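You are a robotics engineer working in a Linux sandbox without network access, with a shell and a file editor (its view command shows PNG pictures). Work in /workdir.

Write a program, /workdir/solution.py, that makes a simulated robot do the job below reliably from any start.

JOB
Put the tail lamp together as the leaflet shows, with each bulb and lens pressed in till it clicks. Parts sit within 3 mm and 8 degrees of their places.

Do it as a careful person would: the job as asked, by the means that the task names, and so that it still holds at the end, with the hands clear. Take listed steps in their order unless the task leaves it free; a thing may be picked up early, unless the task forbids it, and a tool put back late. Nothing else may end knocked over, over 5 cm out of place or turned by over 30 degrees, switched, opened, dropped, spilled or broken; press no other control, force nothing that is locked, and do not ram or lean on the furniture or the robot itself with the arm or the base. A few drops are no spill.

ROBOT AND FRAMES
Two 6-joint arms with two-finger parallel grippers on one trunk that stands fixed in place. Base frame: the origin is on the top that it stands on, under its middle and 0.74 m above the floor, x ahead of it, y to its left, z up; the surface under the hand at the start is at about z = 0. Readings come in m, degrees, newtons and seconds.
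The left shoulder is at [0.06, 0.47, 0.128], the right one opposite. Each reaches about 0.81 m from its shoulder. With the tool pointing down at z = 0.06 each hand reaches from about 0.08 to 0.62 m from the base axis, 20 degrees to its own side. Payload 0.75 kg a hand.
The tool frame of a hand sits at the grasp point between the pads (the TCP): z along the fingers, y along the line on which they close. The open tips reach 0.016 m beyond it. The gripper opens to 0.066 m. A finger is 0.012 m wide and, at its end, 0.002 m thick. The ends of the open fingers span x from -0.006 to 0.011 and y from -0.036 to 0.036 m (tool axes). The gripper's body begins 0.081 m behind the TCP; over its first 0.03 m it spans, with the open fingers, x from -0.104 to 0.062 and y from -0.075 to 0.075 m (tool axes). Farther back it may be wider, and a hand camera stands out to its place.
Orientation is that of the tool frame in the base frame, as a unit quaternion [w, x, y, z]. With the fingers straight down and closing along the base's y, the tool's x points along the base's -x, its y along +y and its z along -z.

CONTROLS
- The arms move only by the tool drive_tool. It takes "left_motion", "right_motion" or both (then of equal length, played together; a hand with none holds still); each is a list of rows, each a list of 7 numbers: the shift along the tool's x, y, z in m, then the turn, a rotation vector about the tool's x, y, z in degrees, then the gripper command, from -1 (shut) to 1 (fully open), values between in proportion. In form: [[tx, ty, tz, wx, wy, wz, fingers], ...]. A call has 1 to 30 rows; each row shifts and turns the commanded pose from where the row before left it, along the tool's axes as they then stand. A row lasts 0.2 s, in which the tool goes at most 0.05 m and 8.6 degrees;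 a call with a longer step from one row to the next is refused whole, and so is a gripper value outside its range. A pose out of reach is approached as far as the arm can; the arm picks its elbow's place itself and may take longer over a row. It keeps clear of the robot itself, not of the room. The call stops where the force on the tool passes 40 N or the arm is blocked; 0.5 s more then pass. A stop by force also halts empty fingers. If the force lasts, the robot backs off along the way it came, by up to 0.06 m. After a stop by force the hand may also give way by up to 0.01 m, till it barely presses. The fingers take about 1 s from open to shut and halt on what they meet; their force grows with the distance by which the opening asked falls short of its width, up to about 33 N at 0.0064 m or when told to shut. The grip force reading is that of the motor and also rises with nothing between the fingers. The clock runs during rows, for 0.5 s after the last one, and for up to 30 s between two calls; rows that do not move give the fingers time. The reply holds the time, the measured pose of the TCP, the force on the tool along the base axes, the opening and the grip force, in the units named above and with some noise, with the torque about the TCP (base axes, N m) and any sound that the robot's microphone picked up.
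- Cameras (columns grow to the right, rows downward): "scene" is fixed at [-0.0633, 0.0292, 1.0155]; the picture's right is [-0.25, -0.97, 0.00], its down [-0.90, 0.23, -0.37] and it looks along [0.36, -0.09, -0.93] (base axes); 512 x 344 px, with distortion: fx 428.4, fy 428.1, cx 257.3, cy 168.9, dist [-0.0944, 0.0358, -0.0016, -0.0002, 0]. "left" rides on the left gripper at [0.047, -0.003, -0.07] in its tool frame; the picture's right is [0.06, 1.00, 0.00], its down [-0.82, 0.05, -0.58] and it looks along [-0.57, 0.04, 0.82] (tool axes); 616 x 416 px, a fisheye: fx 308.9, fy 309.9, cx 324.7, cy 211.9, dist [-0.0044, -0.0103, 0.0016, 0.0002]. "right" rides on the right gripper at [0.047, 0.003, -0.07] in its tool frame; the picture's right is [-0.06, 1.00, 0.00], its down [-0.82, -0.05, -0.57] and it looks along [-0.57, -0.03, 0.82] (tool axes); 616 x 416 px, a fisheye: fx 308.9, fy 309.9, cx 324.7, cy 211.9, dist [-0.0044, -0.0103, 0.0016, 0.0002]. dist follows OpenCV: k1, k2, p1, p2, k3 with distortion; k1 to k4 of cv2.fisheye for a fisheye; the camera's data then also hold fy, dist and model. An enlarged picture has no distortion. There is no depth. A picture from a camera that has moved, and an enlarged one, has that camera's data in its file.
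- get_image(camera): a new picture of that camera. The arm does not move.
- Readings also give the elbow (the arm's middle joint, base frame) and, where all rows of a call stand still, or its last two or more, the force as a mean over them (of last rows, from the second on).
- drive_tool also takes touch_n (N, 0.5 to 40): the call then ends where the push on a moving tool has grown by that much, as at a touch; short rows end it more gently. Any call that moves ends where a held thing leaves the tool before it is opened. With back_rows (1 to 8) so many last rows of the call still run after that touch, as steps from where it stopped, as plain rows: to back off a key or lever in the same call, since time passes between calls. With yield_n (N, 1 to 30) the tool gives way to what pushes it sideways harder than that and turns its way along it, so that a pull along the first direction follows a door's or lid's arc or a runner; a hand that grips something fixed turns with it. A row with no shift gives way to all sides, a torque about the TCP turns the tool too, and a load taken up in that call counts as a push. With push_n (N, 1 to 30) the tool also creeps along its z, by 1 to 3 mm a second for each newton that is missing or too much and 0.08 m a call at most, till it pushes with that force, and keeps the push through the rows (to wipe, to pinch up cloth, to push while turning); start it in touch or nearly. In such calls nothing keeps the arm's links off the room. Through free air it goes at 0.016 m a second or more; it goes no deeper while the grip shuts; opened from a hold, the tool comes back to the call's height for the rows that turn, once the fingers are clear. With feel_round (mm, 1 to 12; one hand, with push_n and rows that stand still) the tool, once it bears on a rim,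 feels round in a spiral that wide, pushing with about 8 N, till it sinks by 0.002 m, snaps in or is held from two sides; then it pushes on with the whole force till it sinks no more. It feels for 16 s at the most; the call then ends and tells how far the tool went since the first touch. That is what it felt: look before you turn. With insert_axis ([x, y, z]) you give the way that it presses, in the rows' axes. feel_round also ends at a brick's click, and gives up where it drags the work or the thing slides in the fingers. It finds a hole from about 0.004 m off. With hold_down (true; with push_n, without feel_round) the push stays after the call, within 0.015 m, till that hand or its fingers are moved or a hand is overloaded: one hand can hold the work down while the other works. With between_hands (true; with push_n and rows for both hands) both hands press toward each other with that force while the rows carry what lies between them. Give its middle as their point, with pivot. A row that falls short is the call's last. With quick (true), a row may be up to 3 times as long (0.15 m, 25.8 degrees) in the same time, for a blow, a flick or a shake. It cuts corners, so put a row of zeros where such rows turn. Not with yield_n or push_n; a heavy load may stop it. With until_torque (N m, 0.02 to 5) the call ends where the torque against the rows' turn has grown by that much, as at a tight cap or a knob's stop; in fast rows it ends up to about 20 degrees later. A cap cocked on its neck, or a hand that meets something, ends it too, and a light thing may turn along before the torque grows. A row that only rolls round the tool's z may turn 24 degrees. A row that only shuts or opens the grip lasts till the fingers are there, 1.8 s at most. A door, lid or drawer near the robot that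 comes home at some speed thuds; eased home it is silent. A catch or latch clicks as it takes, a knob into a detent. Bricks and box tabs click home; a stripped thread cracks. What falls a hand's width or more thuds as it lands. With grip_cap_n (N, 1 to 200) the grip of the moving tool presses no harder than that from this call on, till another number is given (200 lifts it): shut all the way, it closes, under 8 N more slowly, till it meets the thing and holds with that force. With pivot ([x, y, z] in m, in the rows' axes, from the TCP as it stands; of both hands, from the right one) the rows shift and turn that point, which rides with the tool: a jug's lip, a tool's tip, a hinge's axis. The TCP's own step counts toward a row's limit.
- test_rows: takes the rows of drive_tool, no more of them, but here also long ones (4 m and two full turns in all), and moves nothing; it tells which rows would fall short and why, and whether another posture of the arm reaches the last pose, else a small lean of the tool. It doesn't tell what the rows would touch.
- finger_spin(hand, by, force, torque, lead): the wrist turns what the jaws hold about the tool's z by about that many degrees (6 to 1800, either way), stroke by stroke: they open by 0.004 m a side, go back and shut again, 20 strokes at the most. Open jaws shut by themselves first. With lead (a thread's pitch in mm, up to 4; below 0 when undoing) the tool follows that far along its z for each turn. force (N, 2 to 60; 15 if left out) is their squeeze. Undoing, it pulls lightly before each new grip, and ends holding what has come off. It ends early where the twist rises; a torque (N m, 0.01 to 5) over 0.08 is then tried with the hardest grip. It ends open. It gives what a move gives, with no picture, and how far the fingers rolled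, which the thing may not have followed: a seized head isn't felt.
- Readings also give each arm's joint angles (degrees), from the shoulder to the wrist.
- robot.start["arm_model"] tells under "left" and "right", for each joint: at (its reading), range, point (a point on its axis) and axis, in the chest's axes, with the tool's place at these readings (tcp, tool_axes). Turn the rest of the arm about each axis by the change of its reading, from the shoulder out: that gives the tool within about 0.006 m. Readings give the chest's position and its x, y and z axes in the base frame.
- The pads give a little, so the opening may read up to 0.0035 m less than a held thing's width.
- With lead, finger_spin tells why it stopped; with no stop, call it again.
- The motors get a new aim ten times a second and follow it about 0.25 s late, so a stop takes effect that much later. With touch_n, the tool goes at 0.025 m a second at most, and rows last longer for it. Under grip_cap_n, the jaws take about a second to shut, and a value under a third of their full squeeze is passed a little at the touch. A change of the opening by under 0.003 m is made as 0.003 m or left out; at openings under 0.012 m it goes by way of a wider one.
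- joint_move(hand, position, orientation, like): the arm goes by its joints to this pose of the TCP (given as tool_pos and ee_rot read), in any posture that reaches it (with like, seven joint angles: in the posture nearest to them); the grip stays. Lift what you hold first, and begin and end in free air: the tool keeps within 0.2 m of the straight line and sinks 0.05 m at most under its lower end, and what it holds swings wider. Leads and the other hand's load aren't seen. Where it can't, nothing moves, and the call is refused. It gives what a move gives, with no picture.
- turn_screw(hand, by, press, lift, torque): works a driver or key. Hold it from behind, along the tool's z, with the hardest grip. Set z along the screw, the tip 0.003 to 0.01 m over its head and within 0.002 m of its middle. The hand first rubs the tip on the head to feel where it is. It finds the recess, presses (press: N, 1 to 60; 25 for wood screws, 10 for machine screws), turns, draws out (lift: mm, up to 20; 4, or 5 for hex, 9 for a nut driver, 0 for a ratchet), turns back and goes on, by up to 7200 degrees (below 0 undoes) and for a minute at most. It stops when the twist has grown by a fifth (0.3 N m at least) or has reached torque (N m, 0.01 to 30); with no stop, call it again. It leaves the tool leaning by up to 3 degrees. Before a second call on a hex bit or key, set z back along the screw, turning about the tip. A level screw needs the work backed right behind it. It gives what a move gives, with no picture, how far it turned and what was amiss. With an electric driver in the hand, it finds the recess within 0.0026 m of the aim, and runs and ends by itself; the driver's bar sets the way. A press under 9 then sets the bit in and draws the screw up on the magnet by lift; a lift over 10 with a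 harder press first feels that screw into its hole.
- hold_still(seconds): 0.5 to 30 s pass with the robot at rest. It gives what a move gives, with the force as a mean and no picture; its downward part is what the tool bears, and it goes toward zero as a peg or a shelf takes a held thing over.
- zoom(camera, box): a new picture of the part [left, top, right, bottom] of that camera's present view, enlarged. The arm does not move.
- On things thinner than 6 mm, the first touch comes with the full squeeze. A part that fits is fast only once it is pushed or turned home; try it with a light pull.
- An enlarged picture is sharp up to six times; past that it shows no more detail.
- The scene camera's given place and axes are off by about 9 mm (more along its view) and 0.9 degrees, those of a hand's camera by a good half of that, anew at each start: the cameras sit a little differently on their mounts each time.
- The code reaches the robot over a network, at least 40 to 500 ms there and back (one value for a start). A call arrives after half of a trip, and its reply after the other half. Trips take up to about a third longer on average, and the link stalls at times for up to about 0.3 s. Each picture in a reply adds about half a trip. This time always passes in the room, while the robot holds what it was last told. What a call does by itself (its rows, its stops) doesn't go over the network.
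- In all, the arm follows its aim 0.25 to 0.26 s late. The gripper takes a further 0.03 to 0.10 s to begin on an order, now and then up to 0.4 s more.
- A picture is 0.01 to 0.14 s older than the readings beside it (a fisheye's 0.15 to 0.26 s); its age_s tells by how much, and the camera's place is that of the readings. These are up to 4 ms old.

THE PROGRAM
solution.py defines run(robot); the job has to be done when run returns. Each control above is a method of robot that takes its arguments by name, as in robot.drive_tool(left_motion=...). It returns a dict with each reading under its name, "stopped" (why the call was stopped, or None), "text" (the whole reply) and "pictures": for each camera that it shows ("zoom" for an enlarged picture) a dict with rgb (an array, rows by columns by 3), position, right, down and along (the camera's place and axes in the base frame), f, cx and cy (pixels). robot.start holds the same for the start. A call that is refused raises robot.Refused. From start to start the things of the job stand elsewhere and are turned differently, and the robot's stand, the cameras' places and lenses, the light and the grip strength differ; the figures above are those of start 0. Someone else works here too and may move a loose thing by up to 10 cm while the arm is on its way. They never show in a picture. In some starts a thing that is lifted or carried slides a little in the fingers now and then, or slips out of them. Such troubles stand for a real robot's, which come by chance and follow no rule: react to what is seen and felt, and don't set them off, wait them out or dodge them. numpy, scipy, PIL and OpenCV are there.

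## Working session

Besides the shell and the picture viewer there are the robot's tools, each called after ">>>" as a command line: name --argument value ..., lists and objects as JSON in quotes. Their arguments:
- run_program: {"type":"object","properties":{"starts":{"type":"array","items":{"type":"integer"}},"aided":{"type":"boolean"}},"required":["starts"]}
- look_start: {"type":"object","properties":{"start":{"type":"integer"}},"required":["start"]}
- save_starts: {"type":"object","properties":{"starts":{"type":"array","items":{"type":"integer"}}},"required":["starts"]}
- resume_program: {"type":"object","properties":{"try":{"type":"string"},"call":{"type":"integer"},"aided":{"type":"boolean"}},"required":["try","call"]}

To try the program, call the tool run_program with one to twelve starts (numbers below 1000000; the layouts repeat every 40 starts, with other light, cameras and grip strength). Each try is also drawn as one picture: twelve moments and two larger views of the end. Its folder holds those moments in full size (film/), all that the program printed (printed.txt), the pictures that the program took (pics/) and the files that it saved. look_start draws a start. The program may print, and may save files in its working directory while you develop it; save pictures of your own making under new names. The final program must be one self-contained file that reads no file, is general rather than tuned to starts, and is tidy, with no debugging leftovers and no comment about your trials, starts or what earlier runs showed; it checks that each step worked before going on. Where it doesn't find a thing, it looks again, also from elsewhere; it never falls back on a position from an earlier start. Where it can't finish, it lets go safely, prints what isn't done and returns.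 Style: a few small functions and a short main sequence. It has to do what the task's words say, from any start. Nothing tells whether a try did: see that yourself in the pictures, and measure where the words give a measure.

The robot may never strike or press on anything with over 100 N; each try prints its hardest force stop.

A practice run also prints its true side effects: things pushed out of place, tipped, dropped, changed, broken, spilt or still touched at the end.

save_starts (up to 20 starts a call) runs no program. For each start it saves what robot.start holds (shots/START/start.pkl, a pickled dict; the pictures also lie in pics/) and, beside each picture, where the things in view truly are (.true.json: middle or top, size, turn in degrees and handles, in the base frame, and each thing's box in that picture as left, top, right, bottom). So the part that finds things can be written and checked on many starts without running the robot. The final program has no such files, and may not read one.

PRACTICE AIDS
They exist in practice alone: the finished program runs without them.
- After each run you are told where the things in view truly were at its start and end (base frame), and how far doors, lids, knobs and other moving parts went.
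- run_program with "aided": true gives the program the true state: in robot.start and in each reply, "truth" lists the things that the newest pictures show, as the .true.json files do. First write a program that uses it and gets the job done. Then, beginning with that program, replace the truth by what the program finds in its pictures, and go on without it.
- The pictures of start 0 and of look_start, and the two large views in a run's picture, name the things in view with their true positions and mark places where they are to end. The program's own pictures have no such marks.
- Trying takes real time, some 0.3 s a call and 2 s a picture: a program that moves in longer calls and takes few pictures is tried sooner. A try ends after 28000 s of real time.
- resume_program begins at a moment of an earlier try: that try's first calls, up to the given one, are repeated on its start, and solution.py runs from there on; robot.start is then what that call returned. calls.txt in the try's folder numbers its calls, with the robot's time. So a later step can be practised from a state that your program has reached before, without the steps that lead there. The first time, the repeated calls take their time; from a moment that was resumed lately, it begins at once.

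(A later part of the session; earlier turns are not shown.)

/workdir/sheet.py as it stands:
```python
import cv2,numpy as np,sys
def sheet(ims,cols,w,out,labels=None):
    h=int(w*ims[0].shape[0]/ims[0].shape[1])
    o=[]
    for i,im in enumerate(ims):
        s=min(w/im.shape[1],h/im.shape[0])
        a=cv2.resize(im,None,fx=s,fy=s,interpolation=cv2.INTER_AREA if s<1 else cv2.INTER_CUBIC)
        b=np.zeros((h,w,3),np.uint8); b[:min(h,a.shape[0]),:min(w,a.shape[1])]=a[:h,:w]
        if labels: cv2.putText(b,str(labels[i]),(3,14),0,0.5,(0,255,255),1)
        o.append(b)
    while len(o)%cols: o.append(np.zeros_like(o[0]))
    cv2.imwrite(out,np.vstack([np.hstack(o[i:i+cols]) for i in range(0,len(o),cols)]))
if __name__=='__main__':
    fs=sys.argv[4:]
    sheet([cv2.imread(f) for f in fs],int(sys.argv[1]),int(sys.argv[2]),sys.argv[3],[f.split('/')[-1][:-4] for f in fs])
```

```bash
cd /workdir; cat src/e_bench.py src/f_find.py
```

```text
# ---------------------------------------------------------------- the bench: what is where, and ways round it

def clearance(bodies, obstacles, least=30):
    """How near the bodies come to the obstacles, if nearer than least."""
    edges = np.vstack([apply(pose, np.vstack([shape.corners, shape.points])) for shape, pose in bodies])
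    corners = np.vstack([apply(pose, shape.corners) for shape, pose in obstacles])
    for points, (shape, pose) in (*product([edges], obstacles), *product([corners], bodies)):
        near = apply(inv(pose), points[norm(points - apply(pose, shape.middle), axis=1) < shape.radius + least])
        if len(near):
            least = shape.distance(near).min(initial=least)
    return least


class Bench:
    def __init__(self, robot):
        self.link = Link(robot)
        self.arms = self.link.arms
        self.scene = View(robot.start['pictures']['scene'], given_pose(robot.start['pictures']['scene']))
        self.things = {}                                     # name: (shape, pose)
        self.handled, self.fitted = set(), set()             # the names of the parts that were gripped, and that are in
        self.random = np.random.default_rng(0)

    @property
    def housing(self):
        return self.things['housing'][1]

    def pose(self, part):
        return self.bodies_by_name()[part.name][1]

    def middle(self, part):
        return apply(self.pose(part), part.shape.middle)

    def put(self, part, pose):
        self.things[part.name] = part.shape, pose

    def seats(self, part, height):
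        """The two poses in which a part fits its place, with its foot at this height."""
        return self.housing @ shift(0, part.y, height) @ turn('z', (0, 180))

    def home(self, part):
        return min(self.seats(part, part.seat), key=lambda seat: norm(seat - self.pose(part)))

    def other(self, arm):
        return self.arms[arm is self.arms[0]]

    def bodies_by_name(self):
        return self.things | {arm.load.part.name: (arm.load.part.shape, arm.tool @ arm.load.pose) for arm in self.arms if arm.load}

    def bodies(self, *but):
        """All things, held or not, but for those named."""
        return [body for name, body in self.bodies_by_name().items() if name not in but]

    def look(self, arm, point, radius):
        """An enlarged view of what lies within radius of a point, by an arm's camera or, with no arm, the scene's."""
        name = arm.name if arm else 'scene'
        whole = View(self.link.start['pictures'][name], arm.tool @ arm.mount) if arm else self.scene
        half = np.clip(radius * whole.scale(point), 35, whole.size.min() / 2)
        middle = np.clip(whole.project(point), half, whole.size - half)
        box = np.r_[middle - half, middle + half].round().astype(int).tolist()
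        return View(self.link.call('zoom', camera=name, box=box)['pictures']['zoom'], whole.pose, self.screens(arm))

    def screens(self, arm):
        """The bodies of the arms that may hide things from an arm's camera, or from the scene's."""
        bodies = [body for other in self.arms if other is not arm for body in other.bodies(other.q)]
        return bodies + ([(Shape(fingers(arm.gap), 99), arm.tool)] if arm else [])

    def obstacles(self, arm):
        other = self.other(arm)
        return [(ROOM, np.eye(4)), *other.bodies(other.q), *self.bodies(arm.load and arm.load.part.name)]

    def room_for(self, arm, path):
        """The least clearance of an arm and its load along a path; none at all if that is out of reach."""
        if not all(arm.reaches(q) for q in path):
            return -np.inf
        bodies = [body for q in path for body in arm.bodies(q)]
        bodies += [(arm.load.part.shape, shift(z=z) @ arm.fk(q) @ arm.load.pose) for q in path if arm.load for z in (0, -SLIDE / 2)]
        return clearance(bodies, self.obstacles(arm))

    def travel(self, arm, goal):
        """Takes the arm through free air to these joint angles, by way of another posture if need be."""
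        first, arm.zero, arm.bias = 20 * arm.adrift, arm.usual_zero, 0
        if arm.adrift or arm.tool[2, 3] > 150:
            arm.anchor()

        def room(path):
            poses = [arm.fk(q) for q in path]
            low = min(apply(tool, (0, 0, TIP))[2] for tool in poses) - min(60, arm.tool[2, 3] - 22, arm.fk(goal)[2, 3] - 22)
            return self.room_for(arm, path) if low > 0 else -np.inf

        def leg(start, end):
            return list(np.linspace(start, end, int(abs(end - start)[:5].sum() / 3 + abs(end - start)[5] / 8) + 2)[1:])

        start = np.clip(arm.q, LOW + arm.zero + 0.1, HIGH + arm.zero - 0.1)
        margin = min(12, max(0, room([goal]) - 2), self.room_for(arm, [start]) - 2)
        for attempt in range(first, 250):
            spread = min(1, attempt / 60) * np.array([25, 20, 25, 30, 30, 80])
            via = start + (goal - start) * self.random.uniform(0, 1, 6) + self.random.normal(0, spread) - spread * [0, 0.4, 0.4, 0, 0, 0]
            stops = [via, via, goal] if attempt else [goal]
            if room(stops[:1]) > margin and room(leg(start, stops[0])) > margin and room(leg(stops[0], goal)) > margin:
                return arm.follow(stops)
        raise Trouble('found no free way')

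    def park(self, arm):
        if abs(arm.q - PARK).max() > 5:
            self.travel(arm, PARK)

    def vantage(self, arm, point, distance, cost, spare=45, others=()):
        """Moves the arm's camera to a free view of a point: the one whose line of sight and posture cost least."""
        yaw, lean, side, farther = np.array(list(product(range(0, 360, 15), range(-60, 61, 10), (-20, 0, 20), (1, 1.3, 1.7)))).T
        tools = turn('z', yaw) @ turn('x', side) @ turn('y', lean) @ DOWN
        ways = tools[:, :3, :3] @ unit(apply(arm.mount, (0, -27, 100)) - arm.mount[:3, 3])
        eyes = point - ways * distance * farther[:, None]
        postures = arm.ik(shift(*(eyes - tools[:, :3, :3] @ arm.mount[:3, 3]).T) @ tools)
        costs = abs(side) / 4 + 40 * farther + abs(postures - arm.q).max(1) / 20
        costs = {n: costs[n] + cost(ways[n], q) for n, q in enumerate(postures) if arm.reaches(q, 1.5) and ways[n, 2] < -0.3}

        def is_free(n):
            q, hidden = postures[n], cast(self.obstacles(arm), eyes[n], ways[n][None])[0] < distance * farther[n] - spare
            return not hidden and arm.fk(q)[2, 3] > 60 and clearance(arm.bodies(q), [*self.obstacles(arm), *others]) > 16

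        for _ in range(3):
            with suppress(Trouble, StopIteration):
                best = next(filter(is_free, sorted(costs, key=lambda n: costs[n] + arm.dread(postures[n]))))
                del costs[best]
                return self.travel(arm, postures[best])
        raise Trouble('found no free view')


# ---------------------------------------------------------------- finding things

LEVEL = np.array([10, 10, 1, 0.4, 0.4, 6])                   # the slack of a thing that stands on the table
LOOSE = np.array([15, 15, 15, 3, 3, 5])                      # the same, seen by a camera whose pose is in doubt
FREE = np.array([5, 5, 5, 15, 15, 8])                        # that of a thing that may lie at any slant


def turned(pose, yaws):
    return [shift(*pose[:3, 3]) @ turn('z', yaw) @ frame(pose[:3, :3]) for yaw in yaws]


def levelled(pose):
    return shift(*pose[:2, 3]) @ turn('z', heading(pose[:, 0]))


def best_fit(views, shape, guesses, slack, others=(), reaches=(6, 4, 2.5, 1.2, 0.6), **options):
    """The best fit from several guesses, each tried with a long and a short first reach."""
    return max((fit(views, shape, guess, slack, others, reaches[first:], **options) for guess in guesses for first in (0, 2)[:len(reaches) // 2]),
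               key=lambda f: f.quality)


def unless_beaten(usual, unusual, margin):
    return unusual if unusual.quality > usual.quality + margin else usual


def find_fixture(view, shape, guess, span, yaws, slack, cell, others=()):
    best = search(view, shape, turned(guess, yaws), span, cell)[0]
    return Fit(fit([view], shape, best.pose, slack, others, np.array([2.5, 1.5, 0.8, 0.4]) * cell).pose, best.quality)


def calibrate_mount(bench, arm):
    """Finds where the camera really sits by looking at the open fingers."""
    view, shape = bench.look(arm, apply(arm.tool, (0, 0, 10)), 46), Shape(fingers(WIDEST), 1.5)
    view.pose, view.arms, camera = arm.mount, (), arm.mount
    guesses = [camera @ shift(*off) @ inv(camera) for off in product((-6, 0, 6), (-6, 0, 6), (-14, 0, 14))]
    found = best_fit([view], shape, guesses, np.array([3, 3, 8, 0.3, 0.3, 0.3]), axes=camera)
    arm.mount = inv(found.pose) @ camera
    log('mount', arm.name, found.quality, untwist(inv(camera) @ arm.mount))


def calibrate_joints(bench, sightings, mounts):
    """Finds the joints' zeros and the housing's pose that agree best with how the hands' cameras saw the housing."""
    def errors(x):
        housing = shift(*x[24:26]) @ turn('z', x[26])
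        misses = [untwist(inv(housing) @ arm.fk(read + x[k:k + 6]) @ twist(x[k + 6:k + 12]) @ mounts[k // 12] @ seen)
                  / (0.5, 0.5, 0.5, 0.2, 0.2, 0.2) for arm, read, seen in sightings for k in [12 * bench.arms.index(arm)]]
        return np.r_[np.ravel(misses), x[:24] / np.tile([2] * 6 + [0.4] * 6, 2)]

    x = least_squares(errors, np.r_[np.zeros(24), bench.housing[:2, 3], heading(bench.housing[:, 0])], loss='soft_l1').x
    for arm, mount, own in zip(bench.arms, mounts, x[:24].reshape(2, 12)):
        arm.zero, arm.usual_zero, arm.mount = own[:6], own[:6], twist(own[6:]) @ mount
    bench.things['housing'] = HOUSING, shift(*x[24:26]) @ turn('z', x[26])
    log('calibrated', x, np.sqrt((errors(x)[:-24].reshape(-1, 6) ** 2).mean(0)))


def calibrate(bench):
    """Each hand looks at the housing from several sides."""
    sightings, mounts = [], [arm.mount for arm in bench.arms]
    for arm in bench.arms:
        for yaw, lean, y, distance in ((0, 0, 40, 260), (-90, -25, 40, 200), (90, -30, 20, 220), (180, 25, 60, 190), (-90, 40, -30, 190)):
            point, wanted = apply(bench.housing, (0, y * arm.side, 25)), turn('z', yaw * arm.side) @ turn('y', lean) @ DOWN
            bench.vantage(arm, point, distance, lambda way, q: norm(untwist(inv(wanted) @ arm.fk(q))[3:]))
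            view = bench.look(arm, point, 130)
            found = find_fixture(view, HOUSING, bench.housing, 60, range(-9, 10, 3), LOOSE, 2.5)
            log('housing', arm.name, found.quality, untwist(inv(bench.housing) @ found.pose), view=view, pose=found.pose)
            if found.quality > 0.5:
                sightings.append((arm, arm.read, inv(view.pose) @ found.pose))
                calibrate_joints(bench, sightings, mounts)
        bench.park(arm)


def true_up(bench, arm, view):
    """Corrects an arm's pose, and that of a view by its camera, by where the view shows the housing; tells if it does.

    The first correction after a travel may be large, later ones only small.
    """
    is_first = (arm.zero == arm.usual_zero).all()
    axes, slack = shift(*apply(view.pose, (0, 0, 80))), np.repeat((2, 0.7) if is_first else (1, 0.3), 3)
    offsets = [np.zeros(6), *bench.random.normal(0, 1.2, (12 * is_first, 6))]
    fits = [best_fit([view], HOUSING, [axes @ twist(off * slack) @ inv(axes) @ bench.housing], slack, bench.bodies('housing'),
                     (4, 2.5, 2.5, 1.2, 0.6), axes=axes) for off in offsets]
    found = max(fits, key=lambda f: f.quality - 0.01 * norm(untwist(inv(axes) @ f.pose @ inv(bench.housing) @ axes) / slack) ** 2)
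    log('trued', found.quality, untwist(inv(bench.housing) @ found.pose), view=view, pose=found.pose)
    if found.quality > 0.5:
        arm.zero = arm.ik(bench.housing @ inv(found.pose) @ arm.tool) - arm.read
        view.pose, view.arms = arm.tool @ arm.mount, bench.screens(arm)
    return found.quality > 0.5


def rib_bonus(views, part, pose):
    """Above zero if ribs show along the x of a lens's top in this pose, below zero if the top is seen without them."""
    half, view = part.shape.corners.max(0), max(views, key=lambda view: unit(view.eye - pose[:3, 3]) @ pose[:3, 2])
    if not part.is_lens or angle(view.eye - apply(pose, (0, 0, half[2])), pose[:3, 2]) > 60:
        return 0
    top = np.stack(np.broadcast_arrays(np.arange(-18, 19), np.arange(6 - half[1], half[1] - 6, 0.5)[:, None], half[2]), -1)
    tones, level = view.tones(view.project(apply(pose, top)), max(0.7, 0.4 * view.scale(pose[:3, 3])))
    contrast = np.percentile(abs(np.median(np.gradient(tones[..., 0], axis=0) / level, axis=1)), 70)
    return np.interp(contrast, (0.005, 0.04), (-0.1, 0.1))


def spot(bench, view, part, point, span, lie):
    """The places within span of a point where the view shows a part like this one that lies so, the likeliest first."""
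    yaws = np.arange(0, part.period if abs(lie[2, 2]) > 0.99 else 360, 15 if part.is_bulb else 7.5)
    poses = shift(*point[:2]) @ turn('z', yaws) @ lie
    others = [body for name, body in bench.things.items()
              if name not in (part.name, 'housing', 'rack') and (name not in bench.fitted or body[0] is part.shape)]
    places, white = [], np.median(view.rgb[::8, ::8], (0, 1))
    for pose, quality in search(view, part.shape, poses, span, 1.3 if part.is_bulb else 2):
        middle = apply(pose, part.shape.middle)
        inside = middle + (apply(pose, part.shape.points) - middle) * 0.7
        rgb = (view.rgb[tuple(np.clip(view.project(inside), 0, view.size - 1).astype(int).T[::-1])] + 5) / white
        tints = -np.diff(rgb) / rgb.sum(1, keepdims=True)
        tint = np.median(tints[tints.sum(1) >= np.median(tints.sum(1))], 0)
        sight = view.eye, unit(middle - view.eye)[None]
        if np.isinf(cast(others, *sight)[0][0]):
            likelihood = 1 if cast([bench.things['housing']], *sight)[1][0] in ('table', 'wood') else 0.75
            places.append(Fit(pose, quality * likelihood * (1 - 0.5 * min(1, (norm(tint - part.tint) / 0.3) ** 2))))
    return sorted(places, key=lambda f: -f.quality)


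def overlook(bench, part, point, lies):
    """Looks down on a point with a hand's camera; gives the arm, and the likeliest poses of a part near there."""
    arm = bench.arms[int(point[1] < 0)]
    bench.park(bench.other(arm))
    bench.vantage(arm, point, 200, lambda way, q: angle(way, (0, 0, -1)))
    view = bench.look(arm, point, 160)
    places = [place for lie in lies for place in spot(bench, view, part, point, 120, lie)[:2] if place.quality > 0.3]
    if len(lies) > 1:
        places = [Fit(found.pose, 0.8 * found.quality + 0.2 * place.quality) for place in places
                  for found in [best_fit([view], part.shape, [place.pose], FREE, bench.bodies(part.name))]]
    places.sort(key=lambda f: -f.quality)
    log('spot', part.name, len(lies), [(round(float(f.quality), 2), round(norm(apply(f.pose, part.shape.middle) - point))) for f in places[:5]], view=view, places=[tuple(f) for f in places])
    if not places or places[0].quality < 0.5:
        raise Trouble(f'the {part.name} is not here')
    return arm, [place.pose for place in places[:5 if len(lies) > 1 else 1]]


def examine(bench, part, views, poses, fallen):
    """The pose of a part that agrees best with close views of it."""
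    others, sight = bench.bodies(part.name), unit(apply(poses[0], part.shape.middle) - views[0].eye)
    if part.is_bulb:
        poses = poses + [pose @ shift(z=part.grip) @ turn('y', 180) @ shift(z=-part.grip) for pose in poses[:2]]
    if fallen or part.is_bulb:
        poses = [shift(*sight / sight[2] * rise) @ pose for pose in poses for rise in ((-8, 0, 8) if fallen else (0, 10))]
    slack = FREE if fallen or part.is_bulb else LEVEL
    fits = [best_fit(views, part.shape, [pose], slack, others, play=2) for pose in poses]
    found = max(fits, key=lambda f: f.quality + max(rib_bonus(views, part, f.pose @ turn('z', yaw)) for yaw in (0, 90)))
    yaws = range(0, 180, 20) if part.is_bulb else range(0, 180, part.period)
    fits = [best_fit(views, part.shape, [found.pose @ turn('z', yaw)], slack, others, (4, 2.5, 1.2, 0.6), play=2) for yaw in yaws]
    return max(fits, key=lambda f: f.quality + rib_bonus(views, part, f.pose))


def inspect(bench, part, point, fallen):
    """Looks for a part near a point, and finds how it lies; gives the views that show it."""
    for _ in range(2):
        arm, poses = overlook(bench, part, point, [part.resting(), *(part.tumbles() if fallen else ())])
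        before, point = point, apply(poses[0], part.shape.middle)
        if norm((point - before)[:2]) < 40:
            break
    views, known = [bench.look(arm, point, part.shape.radius + 20)], bench.pose(part)
    if fallen or part.is_bulb:
        sight, length = unit(point - views[0].eye), poses[0][:3, 2] * part.is_bulb
        bench.put(part, poses[0])
        bench.vantage(arm, point, 140 + part.shape.radius, lambda way, q: abs(angle(way, sight) - 40) + 30 * abs(way @ length), part.shape.radius)
        views.append(bench.look(arm, point, part.shape.radius + 20))
    found = examine(bench, part, views, poses, fallen)
    ribs = rib_bonus(views, part, found.pose)
    log('examined', part.name, found.quality, ribs, apply(found.pose, part.shape.middle), found.pose[2, :3], views=views, pose=found.pose, poses=poses, fallen=fallen)
    is_rack = clearance([(part.shape, found.pose)], [bench.things['rack']]) < -3
    if found.quality < (0.72 if fallen or part.is_bulb else 0.8) or ribs < 0 or is_rack:
        bench.put(part, known)
        raise Trouble(f'this is not the {part.name}')
    bench.put(part, found.pose)
    return views


def scan(bench):
    """Enlarged views of the whole table by the scene's camera, each with its middle."""
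    for arm in bench.arms:
        bench.park(arm)
    return [(bench.look(None, point, 230), point) for point in np.array(list(product((100, 400), (-340, 0, 340), [0])))]


def sightings(bench, part, tiles):
    return sorted((place for view, point in tiles for place in spot(bench, view, part, point, 190, part.resting())),
                  key=lambda f: -f.quality)


def places_to_look(bench, part):
    """Where a part was last seen, then where the scene's camera shows its like, then the housing and all the table."""
    yield bench.middle(part)
    yield from (apply(place.pose, part.shape.middle) for place in sightings(bench, part, scan(bench))[:3])
    yield from (apply(bench.housing, (0, y, 25)) for y in (70, -70))
    yield from np.array(list(product((280, 100, 450), (400, -400, 200, -200, 0), [10])))


def find(bench, part):
    """Finds a part. One that was never gripped is looked for everywhere as it rests before it is as it may have fallen."""
    for ways in [(False, True)] if part.name in bench.handled else [(False,), (True,)]:
        for point in places_to_look(bench, part):
            for fallen in ways:
                with suppress(Trouble):
                    return inspect(bench, part, point, fallen)
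    raise Trouble('did not find the ' + part.name)


def unfold(bench):
    """Takes both arms up and out of the scene camera's view."""
    for arm in bench.arms:
        arm.anchor()
        arm.follow([np.r_[arm.q[0], PARK[1:5], arm.q[5]], PARK])
        calibrate_mount(bench, arm)


def find_fixtures(bench):
    """Finds the housing, the leaflet with the wall behind it and the rack, and the errors of the arms and cameras."""
    for arm in bench.arms:
        bench.park(arm)
    view = bench.look(None, np.array((280, 0, 0)), 300)
    seen = levelled(find_fixture(view, HOUSING, shift(280), 150, range(-21, 22, 3), LEVEL, 2).pose)
    view = bench.look(None, apply(seen, (200, 0, 0)), 400)
    leaflet = levelled(find_fixture(view, LEAFLET, seen @ shift(240), 200, range(-24, 25, 3), LEVEL, 4).pose)
    bench.things = {'housing': (HOUSING, seen), 'leaflet': (LEAFLET, leaflet @ shift(-30)), 'wall': (WALL, shift(leaflet[0, 3] + 70))}
    calibrate(bench)
    bench.scene.pose = bench.housing @ inv(seen) @ bench.scene.pose
    for name, shape, guess, point, span in (('leaflet', LEAFLET, bench.housing @ inv(seen) @ leaflet, (-96, 0, 0), 24),
                                            ('rack', RACK, bench.housing @ shift(-90, 250), (0, 0, 20), 100)):
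        bench.vantage(bench.arms[0], apply(guess, point), 330, lambda way, q: angle(way, (0.6, 0, -1)), 100)
        view = bench.look(bench.arms[0], apply(guess, point), 260)
        found = find_fixture(view, shape, guess, span, range(-9, 10, 3), LEVEL, 3)
        log('fixture', name, found.quality, untwist(inv(guess) @ found.pose), found.pose[:2, 3], view=view, pose=found.pose)
        bench.things[name] = shape, levelled(found.pose)
    bench.things['wall'] = WALL, shift(bench.things['leaflet'][1][0, 3] + 90)


def find_parts(bench):
    """Finds where the parts lie; of two that are alike, the one farther left is for the left place."""
    tiles = scan(bench)
    for part in sorted(PARTS, key=lambda part: -part.shape.radius):
        bench.put(part, sightings(bench, part, tiles)[0].pose)
    log('scanned', views=[view for view, _ in tiles])
    for part in sorted(PARTS, key=lambda part: bench.middle(part)[1]):
        with suppress(Trouble):
            find(bench, part)
    for left, right in (PARTS[2:4], PARTS[5:7]):
        if bench.middle(left)[1] < bench.middle(right)[1]:
            bench.things[left.name], bench.things[right.name] = bench.things[right.name], bench.things[left.name]
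    log('surveyed')
```

```bash
cd /workdir; cat src/g_plan.py src/z_log.py
```

```text
# ---------------------------------------------------------------- choosing grasps

PAD, BACK = 2.1, 50                                          # the fingertips' middle along the tool's x; the run-up to a grasp
Grip = namedtuple('Grip', 'holds costs width gap')           # tool poses on a part, the width they pinch, the opening before
Carry = namedtuple('Carry', 'cost arm hold grip goal is_seat')


def clears_table(tools, gap):
    return (tools[..., 2, :3] @ hand_shape(gap).corners.T).min(-1) + tools[..., 2, 3] > 1


def pinches(pose, across, width, gap, bites, cost=0, side=0, yaw=0, slide=0):
    """Holds that close along the y of across, at any lean, and that tilt, turn and slide off it by up to so much."""
    steps, up = np.linspace(-1, 1, 7), (pose @ across)[2]
    leans = 5 * (round(heading(up[[2, 0]]) / 5) + np.arange(-13, 14))
    askew = np.unique([(side * u, yaw * v, slide * w) for u in steps for v in steps for w in steps[::3] if u * u + v * v <= 1], axis=0)
    side, yaw, slide, lean, flip, bite = np.array([(*a, *b) for a in askew for b in product(leans, (0, 180), bites)]).T
    holds = (across @ shift(slide) @ turn('x', side) @ turn('z', yaw) @ turn('y', lean) @ turn('z', flip)
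             @ DOWN @ shift(-PAD, 0, bite - TIP))
    costs = cost + np.hypot(side, yaw) / 2 + abs(slide) / 8 + 8 * (1 - bite / bites[0])
    keep = np.union1d(np.flatnonzero(clears_table(pose @ holds, gap)), [0])
    return Grip(holds[keep], costs[keep], width, gap)


def grips(part, pose):
    """The ways to hold a part that lies so: first the plain one, then makeshifts that only serve to shift it."""
    width, bites = part.width, part.bites
    if part.is_bulb:
        up, length = turn('z', heading(pose[2])) @ turn('y', 90), round(2 * part.shape.middle[2])
        yield pinches(pose, shift(z=part.grip) @ up, width, width + 12, bites, side=21)
        yield pinches(pose, shift(z=part.grip - 3) @ up, width, width + 6, bites, 6, side=33, yaw=18, slide=5.5)
        yield pinches(pose, shift(z=length / 2) @ up @ turn('z', 90), length, length + 10, bites, 10, side=9, yaw=12)
        return
    across = shift(z=part.grip) @ turn('z', 90)
    yield pinches(pose, across, width, min(WIDEST, width + 14), bites)
    if part.shape is INDICATOR_LENS:
        yield pinches(pose, shift(z=part.grip), width - 2, WIDEST, bites, 2, side=18, yaw=18)
    yield pinches(pose, across, width, WIDEST, bites, 2, side=15, yaw=18, slide=part.shape.corners[:, 1].max() - 18)
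    if part.shape is not REFLECTOR:
        yield pinches(pose, shift(*part.shape.middle) @ turn('x', 90), 2 * part.shape.middle[2], WIDEST, bites, 10)
    elif pose[2, 2] > 0:
        yield from (pinches(pose, shift(0, y, 24.5), 2, 14, (2,), 10, yaw=9, slide=8) for y in (-47, 47))


def strain(arm, tools, gap):
    """How awkward it is to come to, and to lift from, each of these tool poses; infinite where that cannot be done."""
    q = arm.ik(np.stack([tools @ shift(z=-BACK), tools, shift(z=BACK + SLIDE + 6) @ tools]))
    spare = np.minimum(q - arm.zero - LOW, HIGH - q + arm.zero).min(0)
    cost = 10 * (np.maximum(0, 1 - spare / (4, 10, 25, 20, 30, 25)) ** 2).sum(-1) + 20 * (1 + tools[..., 2, 2]) + arm.dread(q[1])
    return np.where((spare > 0.6).all(-1) & (np.ptp(q, axis=0) < 60).all(-1) & clears_table(tools, gap), cost, np.inf)


def crowding(bench, arm, part, tool, gap):
    """What it costs that other things lie near the hand on its way to and from a tool pose."""
    path = arm.ik(np.array([tool @ shift(z=-BACK), tool @ shift(z=-BACK / 3), tool, shift(z=BACK / 2) @ tool]))
    obstacles = [(ROOM, np.eye(4)), *bench.bodies(part.name)]
    room = clearance([body for q in path for body in arm.bodies(q, gap)], obstacles, 6)
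    return 6 - room if room > 0.9 else 150 - 40 * room if room > -2 else np.inf


def with_tightness(bench, part, grip):
    """The grip with each hold made dearer by how little room its open fingers have beside other things."""
    points = Shape(fingers(grip.gap), 4).points
    points = bench.pose(part) @ grip.holds @ np.insert(points[abs(points[:, 2] - 2) < 12], 3, 1, 1).T
    room = np.full(len(points), 5.0)
    for shape, pose in bench.bodies(part.name):
        if clearance([(part.shape, bench.pose(part))], [(shape, pose)]) < 30:
            local = apply(inv(pose), np.hstack(points)[:3].T)
            room = np.minimum(room, shape.distance(local).reshape(len(room), -1).min(1))
    return grip._replace(costs=grip.costs + 2 * (5 - room) ** 2)


def effort(bench, part, poses, grip):
    """The cost, for each arm, of each hold on the part in these poses; only the 300 likeliest are tried."""
    tools = poses[..., None, :, :] @ grip.holds
    rough = np.array([strain(arm, tools, grip.gap) for arm in bench.arms])
    costs = np.full(rough.shape, np.inf)
    for index in zip(*np.unravel_index(np.argsort(rough + grip.costs, None)[:min(300, np.isfinite(rough).sum())], rough.shape)):
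        costs[index] = rough[index] + crowding(bench, bench.arms[index[0]], part, tools[index[1:]], grip.gap)
    return costs


def least(costs):
    return np.unravel_index(costs.argmin(), costs.shape)


def best_holds(grip, costs, count):
    best = np.argsort(costs.min(0))[:min(count, max(1, np.isfinite(costs).any(0).sum()))]
    return grip._replace(holds=grip.holds[best], costs=grip.costs[best]), costs[:, best]


def free_spots(bench, part):
    """Places on the table with room for a part, the nearest to the housing first."""
    disc = Shape([('free', block(part.shape.radius, part.shape.radius, 0, 20, 0.6 * part.shape.radius))], 8)
    spots = [shift(x, y) for x in range(110, 480, 35) for y in range(-385, 386, 35)]
    spots = [spot for spot in spots if clearance([(disc, spot)], bench.bodies(part.name)) > 22]
    return np.array(sorted(spots, key=lambda spot: norm((spot - bench.housing)[:2, 3] * (1, 0.5)))[:50])


def lay_downs(part, pose):
    """The poses in which a part that lay so may be put down, each with its cost. One that is upside down first goes on its end."""
    if part.is_bulb:
        return [(part.resting(90 - heading(pose[2]) + change), abs(change) / 5) for change in (0, -20, 20, -40, 40)]
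    end = 75 if part.shape is REFLECTOR else 90
    return [(part.resting(), 0)] + [(part.lying(turn('x', tilt)), 300) for tilt in (-end, end) if pose[2, 2] < 0.8]


def relays(bench, part, pose, grip, costs):
    """Carries from a pose to a free spot, each with the cost of getting the part from there to its seat added."""
    spots, seats = free_spots(bench, part), bench.seats(part, part.release)
    for lie, extra in lay_downs(part, pose):
        poses = (spots[:, None] @ turn('z', range(0, 360, 24)) @ lie).reshape(-1, 4, 4)
        goals = shift(z=0.5 + min(extra, 8) / 2) @ poses
        onward = next(grips(part, lie))
        onward, onward_costs = best_holds(onward, onward.costs + effort(bench, part, seats, onward).min(1), 30)
        detour = sum(norm((poses - end)[:, None, :2, 3], axis=2) for end in (pose, seats[0])) / 150
        there = costs[:, None] + detour + np.array([strain(arm, goals[:, None] @ grip.holds, grip.gap) for arm in bench.arms])
        away = onward_costs[:, None] + np.array([strain(arm, poses[:, None] @ onward.holds, onward.gap) for arm in bench.arms])
        hopeless = 200 + norm((poses - seats[0])[:, :2, 3], axis=1)
        for n in np.argsort(there.min((0, 2)) + np.minimum(away.min((0, 2)), hopeless))[:25]:
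            (a, g), (b, h) = least(there[:, n]), least(away[:, n])
            rest = min(hopeless[n], away[b, n, h] + crowding(bench, bench.arms[b], part, poses[n] @ onward.holds[h], onward.gap))
            cost = there[a, n, g] + crowding(bench, bench.arms[a], part, goals[n] @ grip.holds[g], grip.gap) + rest
            yield Carry(cost + extra, bench.arms[a], grip.holds[g], grip, goals[n], False)


def plan(bench, part, patience):
    """The best carry for a part: straight to its seat if that costs less than patience, else maybe to a free spot."""
    pose, seats = bench.pose(part), bench.seats(part, part.release)
    ways = (with_tightness(bench, part, grip) for grip in grips(part, pose))
    grip = next(ways)
    costs = grip.costs + effort(bench, part, pose, grip)
    direct = costs[:, None] + effort(bench, part, seats, grip._replace(costs=costs.min(0)))
    hand, way, hold = least(direct)
    tumbled = not part.is_bulb and pose[2, 2] < 0.8
    carries = [Carry(np.inf if tumbled else direct.min(), bench.arms[hand], grip.holds[hold], grip, seats[way], True)]
    if carries[0].cost > patience:
        makeshifts = [(other, other.costs + effort(bench, part, pose, other)) for other in (ways if costs.min() > 12 else ())]
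        grip, costs = min([(grip, costs), *makeshifts], key=lambda pair: pair[1].min())
        carries += relays(bench, part, pose, *best_holds(grip, costs, 200 if tumbled else 60))
    carry = min(carries, key=lambda c: c.cost)
    if np.isinf(carry.cost):
        raise Trouble('found no way to take hold of the ' + part.name)
    return carry


import pickle
np.set_printoptions(precision=1,suppress=True,linewidth=200)
LOG=[];BENCH=[];CLOCK=[None];TEXT=open('log.txt','w');PK=open('log.pkl','wb')
def log(*a,view=None,views=None,show=False,**k):
    t=CLOCK[0].time if CLOCK[0] else 0
    a=tuple(str(x) if isinstance(x,Exception) else x for x in a)
    if a[0]=='tint': return
    if a[0]=='moved': pickle.dump(dict(tag=a,line=f'{CLOCK[0].calls} moved',views=[],**k),PK); return
    line=f'{CLOCK[0].calls if CLOCK[0] else 0} {t:.0f}s '+' '.join(str(round(x,2)) if isinstance(x,float) else str(x) for x in a)
    if a[0] in('measured','in place','examined') and CLOCK[0].truth:
        c=apply(k['pose'],[p for p in PARTS if p.name==a[1]][0].shape.middle); T=[t for t in CLOCK[0].truth if a[1].replace('left ','').replace('right ','') in t['name']]
        if T: t=min(T,key=lambda t:norm(np.array(t['centre'])*1000-c)); line+=f" TRUE {(np.array(t['centre'])*1000).round()} {t['yaw']} {t['tilt']} {t['foot_top_z']}"
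    TEXT.write(line+'\n'); TEXT.flush()
    if show: print(line)
    LOG.append(dict(tag=a,line=line,views=[(v.call,v.pose.copy()) for v in (views or ([view] if view else []))],arms=[(a.q,a.gap) for a in BENCH[0].arms] if BENCH else None,zeros=[a.zero for a in BENCH[0].arms] if BENCH else None,mounts=[a.mount for a in BENCH[0].arms] if BENCH else None,things={n:b[1] for n,b in BENCH[0].bodies_by_name().items()} if BENCH else None,true=CLOCK[0].truth if CLOCK[0] else None,**k))
    pickle.dump(LOG[-1],PK); PK.flush()
class Spy:
    def __init__(s,robot): s.r=robot; s.start=robot.start; s.Refused=robot.Refused; s.calls=0; s.time=0; s.truth={}; CLOCK[0]=s; s.see(robot.start)
    def see(s,r):
        s.time=r.get('time_s',s.time)
        if r.get('truth'): s.truth=r['truth']
    def __getattr__(s,n):
        def f(**k):
            r=getattr(s.r,n)(**k); s.calls+=1; s.see(r)
            for p in r.get('pictures',{}).values(): p['call']=s.calls
            x=[l for l in r['text'].split('\n') if not l.startswith(('left_','right_','chest','time_s','right joints','left joints','head pan'))]
            if x and n not in('zoom','get_image','test_rows'): log('told',n,x)
            return r
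        return f
_init=View.__init__
def _vinit(self,picture,pose,arms=()): _init(self,picture,pose,arms); self.call=picture.get('call',0)
View.__init__=_vinit
_binit=Bench.__init__
def _bi(self,robot): _binit(self,robot); BENCH[:]=[self]
Bench.__init__=_bi
_run=run
def run(robot):
    import traceback
    try: _run(robot)
    except Exception as e: TEXT.write(traceback.format_exc()); TEXT.flush(); print('CRASH',repr(e)[:100])
```

```bash
cd /workdir; cat src/h_work.py; cat t80.py
```

```text
# ---------------------------------------------------------------- handling the parts

Load = namedtuple('Load', 'part pose source')                # what a hand holds, its pose on the tool, and the carry back


def holds_on(arm):
    return -5 < arm.gap - arm.load.source.grip.width < 6


def check_hold(arm):
    if not holds_on(arm):
        raise Trouble('the fingers do not hold the ' + arm.load.part.name)


def let_go(bench, arm):
    """Opens the fingers and draws them back; on a bulb they open only a little, lest they wedge in the reflector."""
    part, grip = arm.load.part, arm.load.source.grip
    bench.put(part, bench.pose(part))
    arm.grip(grip.width + 4.5 if part.is_bulb else grip.gap)
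    arm.load = None
    arm.glide(arm.tool @ shift(z=-BACK))


def take(bench, part, carry, views):
    """Looks at the part once more from close by, grasps it and lifts it."""
    arm, before = carry.arm, bench.pose(part)
    bench.park(bench.other(arm))
    bench.travel(arm, arm.ik(before @ carry.hold @ shift(z=-BACK)))
    arm.grip(carry.grip.gap)
    view = bench.look(arm, bench.middle(part), part.shape.radius + 20)
    slack = np.array([3, 3, 1.5, 4, 4, 3] if part.is_bulb else [3, 3, 1, 0.5, 0.5, 2])
    alone, moved = (best_fit([view], part.shape, guesses, slack, bench.bodies(part.name))
                    for guesses in ([before], shift((9, -9, 0, 0), (0, 0, 9, -9)) @ before))
    alone = unless_beaten(alone, moved, 0.15)
    found = fit([view, *views], part.shape, alone.pose, slack, bench.bodies(part.name), (3, 1.5, 0.7), play=1.5)
    log('pregrasp', part.name, alone.quality, found.quality, untwist(inv(before) @ found.pose), views=[view], pose=found.pose)
    if alone.quality < 0.65:
        raise Trouble(f'the {part.name} is not where it was')
    bench.put(part, found.pose)
    tool = shift(*apply(found.pose, (0, 0, part.grip)) - apply(before, (0, 0, part.grip))) @ before @ carry.hold
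    back = -tool[:3, 2]
    bench.handled.add(part.name)
    arm.settle(shift(*back * 35) @ tool, 1.5, back * 8)
    arm.settle(tool, 1, back * 35, 3)
    arm.grip(0, grip_cap_n=part.squeeze)
    hold = inv(found.pose) @ arm.tool
    arm.load = Load(part, shift(y=hold[:3, 1] @ (hold - carry.hold)[:3, 3]) @ inv(hold), carry._replace(goal=found.pose))
    log('gripped', part.name, arm.gap, arm.reply[arm.name + '_finger_force'], untwist(inv(tool) @ arm.tool))
    if not holds_on(arm):
        let_go(bench, arm)
        raise Trouble('the fingers missed the ' + part.name)
    arm.glide(shift(z=BACK) @ arm.tool)
    check_hold(arm)


def set_down(bench, carry):
    """Lays the held part down gently, however it may have slid in the fingers."""
    arm, tool, corners = carry.arm, carry.goal @ carry.hold, carry.arm.load.part.shape.corners
    tool = shift(z=max(0, apply(carry.goal, corners)[:, 2].min() - apply(tool @ arm.load.pose, corners)[:, 2].min())) @ tool
    bench.park(bench.other(arm))
    bench.travel(arm, arm.ik(shift(z=BACK) @ tool))
    arm.lower(tool, 28)
    let_go(bench, arm)


def watch(bench, arm, goal):
    """Brings the other hand's camera to see the held part go to its goal, over a corner; gives the arms that see it."""
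    part, tool = arm.load.part, goal @ inv(arm.load.pose)
    point = apply(goal, (0, 0, part.entry + 4 - part.release))
    own = unit(point - (arm.tool @ arm.mount)[:3, 3])
    later = [body for pose in (tool, tool @ shift(z=-BACK)) for body in arm.bodies(arm.ik(pose), WIDEST)]

    def cost(way, _):
        squareness = abs(np.cos(np.radians(2 * heading(way @ goal[:3, :3]))))
        return abs(angle(way, (0, 0, -1)) - 55) + abs(angle(way, own) - 90) / 2 + 30 * squareness ** 2

    with suppress(Trouble):
        bench.vantage(bench.other(arm), point, 120 + part.shape.radius, cost, 8 if part.is_bulb else part.shape.radius, later)
        return [arm, bench.other(arm)]
    return [arm]


def wedge_roll(view, pose):
    """How far an amber bulb is turned about its axis from this pose, by how its wedge's faces and wires lie across a view."""
    across = np.arange(-75, 76) / 10
    strip = apply(pose @ turn('z', heading(apply(inv(pose), view.eye))), grid(0, across, np.arange(3.5, 7.6, 0.25)))
    profile = view.tones(view.project(strip), 0.7)[0].mean(1)[12:-12]

    def misfit(roll):
        seen = cast([(AMBER_WEDGE, pose @ turn('z', roll))], view.eye, unit(strip.mean(1) - view.eye))[1]
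        zones = [seen == name for name in ('face', 'side', 'wire')] + [(seen == 'table') & (across * s > 0) for s in (-1, 1)]
        shifted = sliding_window_view(gaussian_filter1d(np.float32(zones), 3).T, len(profile), 0).swapaxes(1, 2)
        return norm(shifted @ np.linalg.pinv(shifted) @ profile - profile, axis=(1, 2)).min() * (1 + (roll / 60) ** 2)

    return min(np.arange(-39, 40, 1.5), key=misfit)


def measure(bench, arm, lookers):
    """Finds anew how the part sits in the hand, as the cameras of these arms see it against the housing.

    It may well have slid, and a bulb may have rolled; that it has tilted is believed only if that looks clearly better.
    A lens hides the housing from the hand that holds it.
    """
    part = arm.load.part
    check_hold(arm)
    views = [bench.look(looker, apply(bench.pose(part), (0, 0, 5)), part.shape.radius + 50) for looker in lookers]
    trued = [(looker is not arm or not part.is_lens) and true_up(bench, looker, view) for looker, view in zip(lookers, views)]

    def part_near(guesses, slack, reaches=(4, 2.5, 1.2, 0.6), axes=None):
        return best_fit(views if trued[0] or not trued[-1] else views[::-1], part.shape, guesses, np.array(slack),
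                        bench.bodies(part.name), reaches, axes=axes, play=0.3 if all(trued) else 0.8)

    pose, slack = bench.pose(part), (1, 1, 2, 2, 2, 4) if part.shape is STOP_BULB else (1, 1, 2, 0.05, 0.05, 0.05)
    found = part_near(shift(z=range(5, -21, -5)) @ pose, slack)
    if part.shape is STOP_BULB:
        found = unless_beaten(found, part_near(found.pose @ turn('z', (-35, -22, -11, 11, 22, 35)), slack, (2.5, 1.2, 0.6)), 0.03)
    pinch = shift(*apply(arm.tool, (PAD, 0, TIP - 3))) @ turn('z', heading(arm.tool[:, 1]) - 90)
    tilted = part_near([pose, *pinch @ turn('y', (-10, 0, 10)) @ inv(pinch) @ found.pose], (3, 1, 3, 3, 8, 4), (6, 4, 2.5, 1.2, 0.6), pinch)
    log('knocked', found.quality, tilted.quality)
    pose, quality = unless_beaten(found, tilted, 0.08)
    if part.shape is AMBER_BULB and pose[2, 3] > part.entry and len(views) > 1:
        pose = pose @ turn('z', wedge_roll(views[1], pose))
    log('measured', part.name, quality, untwist(inv(bench.pose(part)) @ pose), untwist(inv(bench.housing) @ pose), views=views, pose=pose)
    if quality < 0.55:
        raise Trouble(f'could not see how the {part.name} sits in the hand')
    arm.load = arm.load._replace(pose=inv(arm.tool) @ pose)
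    return pose


def line_up(bench, arm, goal, height, lookers, tolerance):
    """Brings the held part to a height over its goal, correcting by what the cameras see."""
    part = arm.load.part
    above = shift(z=height - part.release) @ goal
    for _ in range(4):
        path = arm.ik(np.array([above, goal]) @ inv(arm.load.pose))
        if not all(arm.reaches(q) and clearance(arm.bodies(q), bench.obstacles(arm)) > -3 for q in path):
            raise Trouble(f'the {part.name} sits too far askew in the hand')
        arm.settle(above @ inv(arm.load.pose), 0.7 * tolerance)
        miss = untwist(inv(above) @ measure(bench, arm, lookers))
        if norm(miss[:2]) < tolerance and norm(miss[3:]) < (5 if part.is_bulb else 2):
            return


def is_in(bench, part, pose, height):
    """Whether a part in this pose is in its place, with no corner of its foot higher than this."""
    miss = untwist(inv(bench.home(part) @ shift(z=part.grip / 2)) @ pose @ shift(z=part.grip / 2))
    foot = apply(pose, part.shape.corners[part.shape.corners[:, 2] == 0])
    return foot[:, 2].max() < height and norm(miss[:2]) < 3.5 and norm(miss[3:6 - part.is_bulb]) < (12 if part.is_bulb else 5)


def insert(bench, part, carry):
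    """Lowers the held part into its place, and lets go only when it is seen to be in."""
    arm = carry.arm
    bench.travel(arm, arm.ik(shift(z=part.hover + SLIDE - part.release) @ carry.goal @ carry.hold))
    check_hold(arm)
    lookers = watch(bench, arm, carry.goal)
    measure(bench, arm, lookers)
    line_up(bench, arm, carry.goal, part.hover, lookers, 2)
    for goal in carry.goal @ turn('z', np.array([0, 3, -3]) * part.is_bulb):
        line_up(bench, arm, goal, part.entry + 4, lookers, 0.9)
        bench.link.snaps = 0
        arm.glide(shift(z=-1) @ goal @ inv(arm.load.pose), 3, 2)
        log('lowered', arm.reply[arm.name + '_force'], (bench.pose(part) - carry.goal)[:3, 3])
        went_down = bench.pose(part)[2, 3] < part.release + 4
        if is_in(bench, part, measure(bench, arm, lookers), part.release + 3.5) and went_down or bench.link.snaps:
            return let_go(bench, arm)
        arm.glide(shift(z=part.entry + 4 - bench.pose(part)[2, 3]) @ arm.tool)
    raise Trouble(f'the {part.name} did not go in')


def check_place(bench, part, arm):
    bench.put(part, bench.home(part))
    view = bench.look(arm, bench.middle(part), part.shape.radius + 50)
    true_up(bench, arm, view)
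    found = best_fit([view], part.shape, [bench.pose(part)], np.array([1, 1, 2, 2, 2, 2]), bench.bodies(part.name))
    log('in place', part.name, found.quality, untwist(inv(bench.pose(part)) @ found.pose), views=[view], pose=found.pose)
    if found.quality < (0.72 if part.shape is REFLECTOR else 0.58) or not is_in(bench, part, found.pose, part.seat + 4.5):
        raise Trouble(f'the {part.name} is not in its place')


def press(bench, part):
    """Presses on top of a part with the fingertips, harder and harder, till it snaps in. The reflector only lies in its place."""
    gap, top = 7 if part.is_bulb else 30, shift(z=part.shape.corners[:, 2].max() - part.is_bulb)
    tools = bench.seats(part, part.seat + 1)[0] @ top @ turn('z', range(0, 360, 15)) @ DOWN @ shift(-PAD, 0, -TIP)
    hand, way = least(np.array([strain(arm, tools, gap) + [crowding(bench, arm, part, tool, gap) for tool in tools] for arm in bench.arms]))
    arm, tool = bench.arms[hand], tools[way]
    bench.park(bench.other(arm))
    bench.travel(arm, arm.ik(shift(z=25) @ tool))
    check_place(bench, part, arm)
    if part.shape is REFLECTOR or bench.link.snaps:
        return
    arm.grip(gap, grip_cap_n=200)
    arm.settle(shift(z=5) @ tool)
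    with suppress(Trouble):
        for push in range(4, 33, 4):
            arm.glide(shift(z=-3) @ tool, 3, push)
            log('press', push, arm.reply[arm.name + '_force'], untwist(inv(tool) @ arm.tool)[:3], bench.link.snaps)
            if bench.link.snaps:
                break
    arm.opening = 45
    arm.glide(shift(z=30) @ tool)
    if not bench.link.snaps:
        raise Trouble(f'the {part.name} did not snap in')


def free_hands(bench):
    """Raises and opens both hands; what one still holds is first laid on a free spot."""
    for arm in sorted(bench.arms, key=lambda arm: bool(arm.load)):
        if arm.load and arm.gap < 1.5 and not holds_on(arm):
            bench.put(arm.load.part, shift(z=15 - bench.middle(arm.load.part)[2]) @ bench.pose(arm.load.part))
            arm.load = None
        if arm.tool[2, 3] < 110:
            arm.glide(shift(z=40) @ arm.tool)
        if arm.load:
            part, _, source = arm.load
            grip = source.grip._replace(holds=source.hold[None], costs=np.zeros(1))
            costs = np.array([[0 if each is arm else np.inf] for each in bench.arms])
            set_down(bench, min(source._replace(cost=1000), *relays(bench, part, source.goal, grip, costs), key=lambda c: c.cost))
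        if arm.opening < WIDEST:
            arm.grip(WIDEST)


def advance(bench, part, attempt):
    """Brings a part to its place and presses it in, or else lays it on a free spot from which that is easier."""
    free_hands(bench)
    views = find(bench, part)
    if not is_in(bench, part, bench.pose(part), part.seat + 4.5) or attempt % 3 == 2 and not bench.link.snaps:
        carry = plan(bench, part, 30 + 15 * attempt)
        log('plan', part.name, carry.arm.name, carry.is_seat, carry.cost, carry.grip.width, round(angle((bench.pose(part) @ carry.hold)[:3, 2], (0, 0, -1))), round(angle((carry.goal @ carry.hold)[:3, 2], (0, 0, -1))), carry.goal[:3, 3])
        take(bench, part, carry, views)
        if not carry.is_seat:
            return set_down(bench, carry)
        insert(bench, part, carry)
    press(bench, part)
    bench.link.snaps = 0
    bench.fitted.add(part.name)


def install(bench, part):
    """Fits a part; after a mishap, begins anew, in other postures if it can."""
    for arm in bench.arms:
        arm.mishaps.clear()
    for attempt in range(12):
        try:
            advance(bench, part, attempt)
        except Trouble as trouble:
            log('TROUBLE', part.name, trouble)
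            for arm in bench.arms:
                arm.mishaps.append(arm.read)
        if part.name in bench.fitted:
            return
    raise Trouble(f'could not put the {part.name} in')


def retire(bench):
    """Leaves both hands empty and clear of the work."""
    free_hands(bench)
    for arm in bench.arms:
        bench.park(arm)


def run(robot):
    robot = Spy(robot)
    bench = Bench(robot)
    try:
        for step in (unfold, find_fixtures, find_parts):
            persist(step, bench)
        for part in PARTS:
            install(bench, part)
    except Trouble as trouble:
        print(f'Not done: {", ".join(part.name for part in PARTS if part.name not in bench.fitted)} ({trouble}).')
    with suppress(Trouble):
        persist(retire, bench)
# replay the calibration's housing fits
from mlib import *
from multiprocessing import Pool
E=[e for g in sys.argv[1].split(',') for run in sorted(glob.glob('runs/'+g)) for e in entries(run[5:]) if e['tag'][0]=='housing' and not e.update(run=run[7:])]
def one(n):
    e=E[n]; b=bench_at(e,3); v=views_of(e)[0]; v.arms=b.screens(b.arms[e['tag'][1]=='right']); t=time.time()
    f=find_fixture(v,HOUSING,b.housing,60,range(-9,10,3),LOOSE,2.5)
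    return e['run'],e['line'].split()[0],e['tag'][2],f.quality,untwist(inv(e['pose'])@f.pose),time.time()-t,fit([v],HOUSING,e['pose'],LOOSE/1000,(),(1,)).quality,fit([v],HOUSING,f.pose,LOOSE/1000,(),(1,)).quality
with Pool(2) as p: R=p.map(one,range(len(E)),1)
print(len(R),'q old',np.percentile([r[2] for r in R],(0,10,50)),'new',np.percentile([r[3] for r in R],(0,10,50)),'t',np.mean([r[5] for r in R]),'d',np.percentile(abs(np.array([r[4] for r in R])),90,0))
for r in R:
    if norm(r[4][:3])>2: print(r[0],r[1],round(r[2],2),round(r[3],2),r[4].round(1),round(r[6],2),round(r[7],2))
```

```bash
cd /workdir; cat ed.py; cat dev.py | head -30; cat mlib.py; time python3 t80.py '035_*'
```

```text
def sub(p,old,new,cnt=1):
    p='/workdir/src/'+[f for f in __import__('os').listdir('/workdir/src') if f.startswith(p)][0] if len(p)==1 else p
    s=open(p).read(); assert old in s,(p,old); open(p,'w').write(s.replace(old,new,cnt))
def between(p,a,b,new):
    p='/workdir/src/'+[f for f in __import__('os').listdir('/workdir/src') if f.startswith(p)][0] if len(p)==1 else p
    s=open(p).read(); i=s.index(a); j=s.index(b,i) if b else len(s); open(p,'w').write(s[:i]+new+s[j:])
import glob,json,pickle,os,sys,time
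import numpy as np,cv2
from sheet import sheet
def load(*parts):
    ns={}
    for p in parts:
        f=glob.glob(f'/workdir/src/{p}*.py')[0]; exec(compile(open(f).read(),f,'exec'),ns)
    return ns
globals().update(NS:=load(*os.environ.get('PARTS','a b').split()))
np.set_printoptions(precision=2,suppress=True,linewidth=170)
def pic(path):
    p=json.load(open(path[:-4]+'.json')); p['rgb']=cv2.imread(path)[...,2::-1].copy(); return p
def draw(view,shape,pose,others=(),img=None,scale=1,col=(0,255,0),gamma=.75):
    if img is None: img=cv2.resize((255*(view.rgb[...,::-1]/255)**gamma).astype(np.uint8),None,fx=scale,fy=scale,interpolation=cv2.INTER_CUBIC)
    i,s,c=outline(view,shape,pose,others)
    for p,k in zip(view.project(apply(pose,shape.points[i])),c): cv2.circle(img,tuple((((p+.5)*scale-.5)*8).round().astype(int)),8,col if k.any() else (255,0,255),-1,cv2.LINE_AA,3)
    return img
from collections import namedtuple as _nt
_M=_nt('M','index goal normal weight')
def match1(w,S,T,o,reach):
    m=match(w,S,T,o,reach); k=np.arange(len(m.index)),(np.sqrt(m.weight)*np.exp(-2*(m.offset/reach)**2)).argmax(1) if len(m.index) else np.zeros(0,int)
    return _M(m.index,m.pixels+m.normal*(m.offset[k]/(m.normal**2).sum(1))[:,None],m.normal,m.weight[k])
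def with_arms(e):
    arms=[]
    for (q,gap),side in zip(e['arms'],(1,-1)):
        a=Arm.__new__(Arm); a.side=side; a.gap=gap; arms+=a.bodies(q)
    V=views_of(e)
    for v in V: v.arms=arms
    return V
def things_of(e,*but):
import os; os.environ['PARTS']='a b c d e f g h'; os.environ['OMP_NUM_THREADS']=os.environ['OPENBLAS_NUM_THREADS']='1'
from dev import *
cv2.setNumThreads(1)
NS['log']=lambda *a,**k:None
def cases(run):
    L=entries('/workdir/runs/'+run); T={e['views'][0][0]:e for e in L if e['tag'][0]=='trued'}; plan=None
    for e in L:
        if e['tag'][0]=='plan': plan=e
        if e['tag'][0]=='measured':
            e['raw']=[T[c] for c,_ in e['views']]; e['plan']=plan; e['run']=run; e['part']=[p for p in PARTS if p.name==e['tag'][1]][0]; yield e
def error(e,pose):
    part=e['part']; H=e['things']['housing']; c=apply(inv(H)@pose,part.shape.middle)
    th=np.r_[np.round((H[:2,3]-(15,30))/50)*50+(15,30),0]
    T=[t for t in e['true'] if part.name.replace('left ','').replace('right ','') in t['name']]
    if not T: return None
    t=min(T,key=lambda t:norm(np.array(t['centre'])*1000-th-c))
    if norm(np.array(t['centre'])*1000-th-c)>15: return None
    yaw=(heading((inv(H)@pose)[:,1])-t['yaw']+90)%180-90
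    return np.r_[c-(np.array(t['centre'])*1000-th),yaw,angle(pose[:3,2],(0,0,1))-t['tilt']]
def raw_views(e):
    b=bench_at(e,3); h=b.arms[e['plan']['tag'][2]=='right']; V=[]
    for r,a in zip(e['raw'],(h,b.other(h))):
        S=pickle.load(open(f"runs/{e['run']}/start.pkl",'rb')) if os.path.exists(f"runs/{e['run']}/start.pkl") else b.link.start
        M=inv(frame(Rotation.from_quat([*np.roll(S[a.name+'_ee_rot'],-1)]).as_matrix(),np.array(S[a.name+'_tool_pos'])*1000))@given_pose(S['pictures'][a.name])
        a.read=a.ik(given_pose(pic(r['files'][0]))@inv(M))
    for r,a in zip(e['raw'],(h,b.other(h))):
        v=views_of(r)[0]; v.pose=a.tool@a.mount; o=b.other(a); v.arms=[(Shape(fingers(a.gap),99),a.tool),*o.bodies(o.q)]; V.append(v)
    return b,V
120 q old [0.53 0.68 0.74] new [0.58 0.72 0.82] t 0.9278537174065907 d [0.38 1.21 1.32 0.44 0.77 0.15]
5_start0 14 0.67 0.85 [-0.2  8.6  2.8 -0.8  0.7  0. ] 0.76 0.7
5_start0 29 0.76 0.84 [-0.  -1.6  1.5 -0.4  0.2  0.1] 0.73 0.79
5_start1 29 0.76 0.84 [ 0.3 -1.7  1.5 -0.4 -0.5  0.1] 0.75 0.84
5_start2 11 0.7 0.79 [ 1.6  3.2 -9.2  3.9  0.1  0.6] 0.87 0.67
5_start3 29 0.76 0.85 [ 0.  -2.   1.4 -0.7  0.4 -0. ] 0.74 0.77
5_start34 29 0.69 0.81 [ 0.2 -7.9  1.7  1.  -0.1 -0.1] 0.78 0.7
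5_start4 14 0.73 0.88 [ 0.3  1.7  1.5  0.4 -0.4 -0.2] 0.76 0.81
5_start6 22 0.82 0.94 [ 0.2 -0.4 -2.  -0.7 -0.4  0.1] 0.71 0.76
5_start6 26 0.83 0.79 [ 0.4 -1.  -2.8 -0.7 -4.  -0.1] 0.79 0.61
5_start9 29 0.81 0.85 [ 0.3 -1.8  1.5 -0.5 -0.7  0.1] 0.73 0.8
real	1m0.731s
user	1m57.452s
sys	0m2.021s
```

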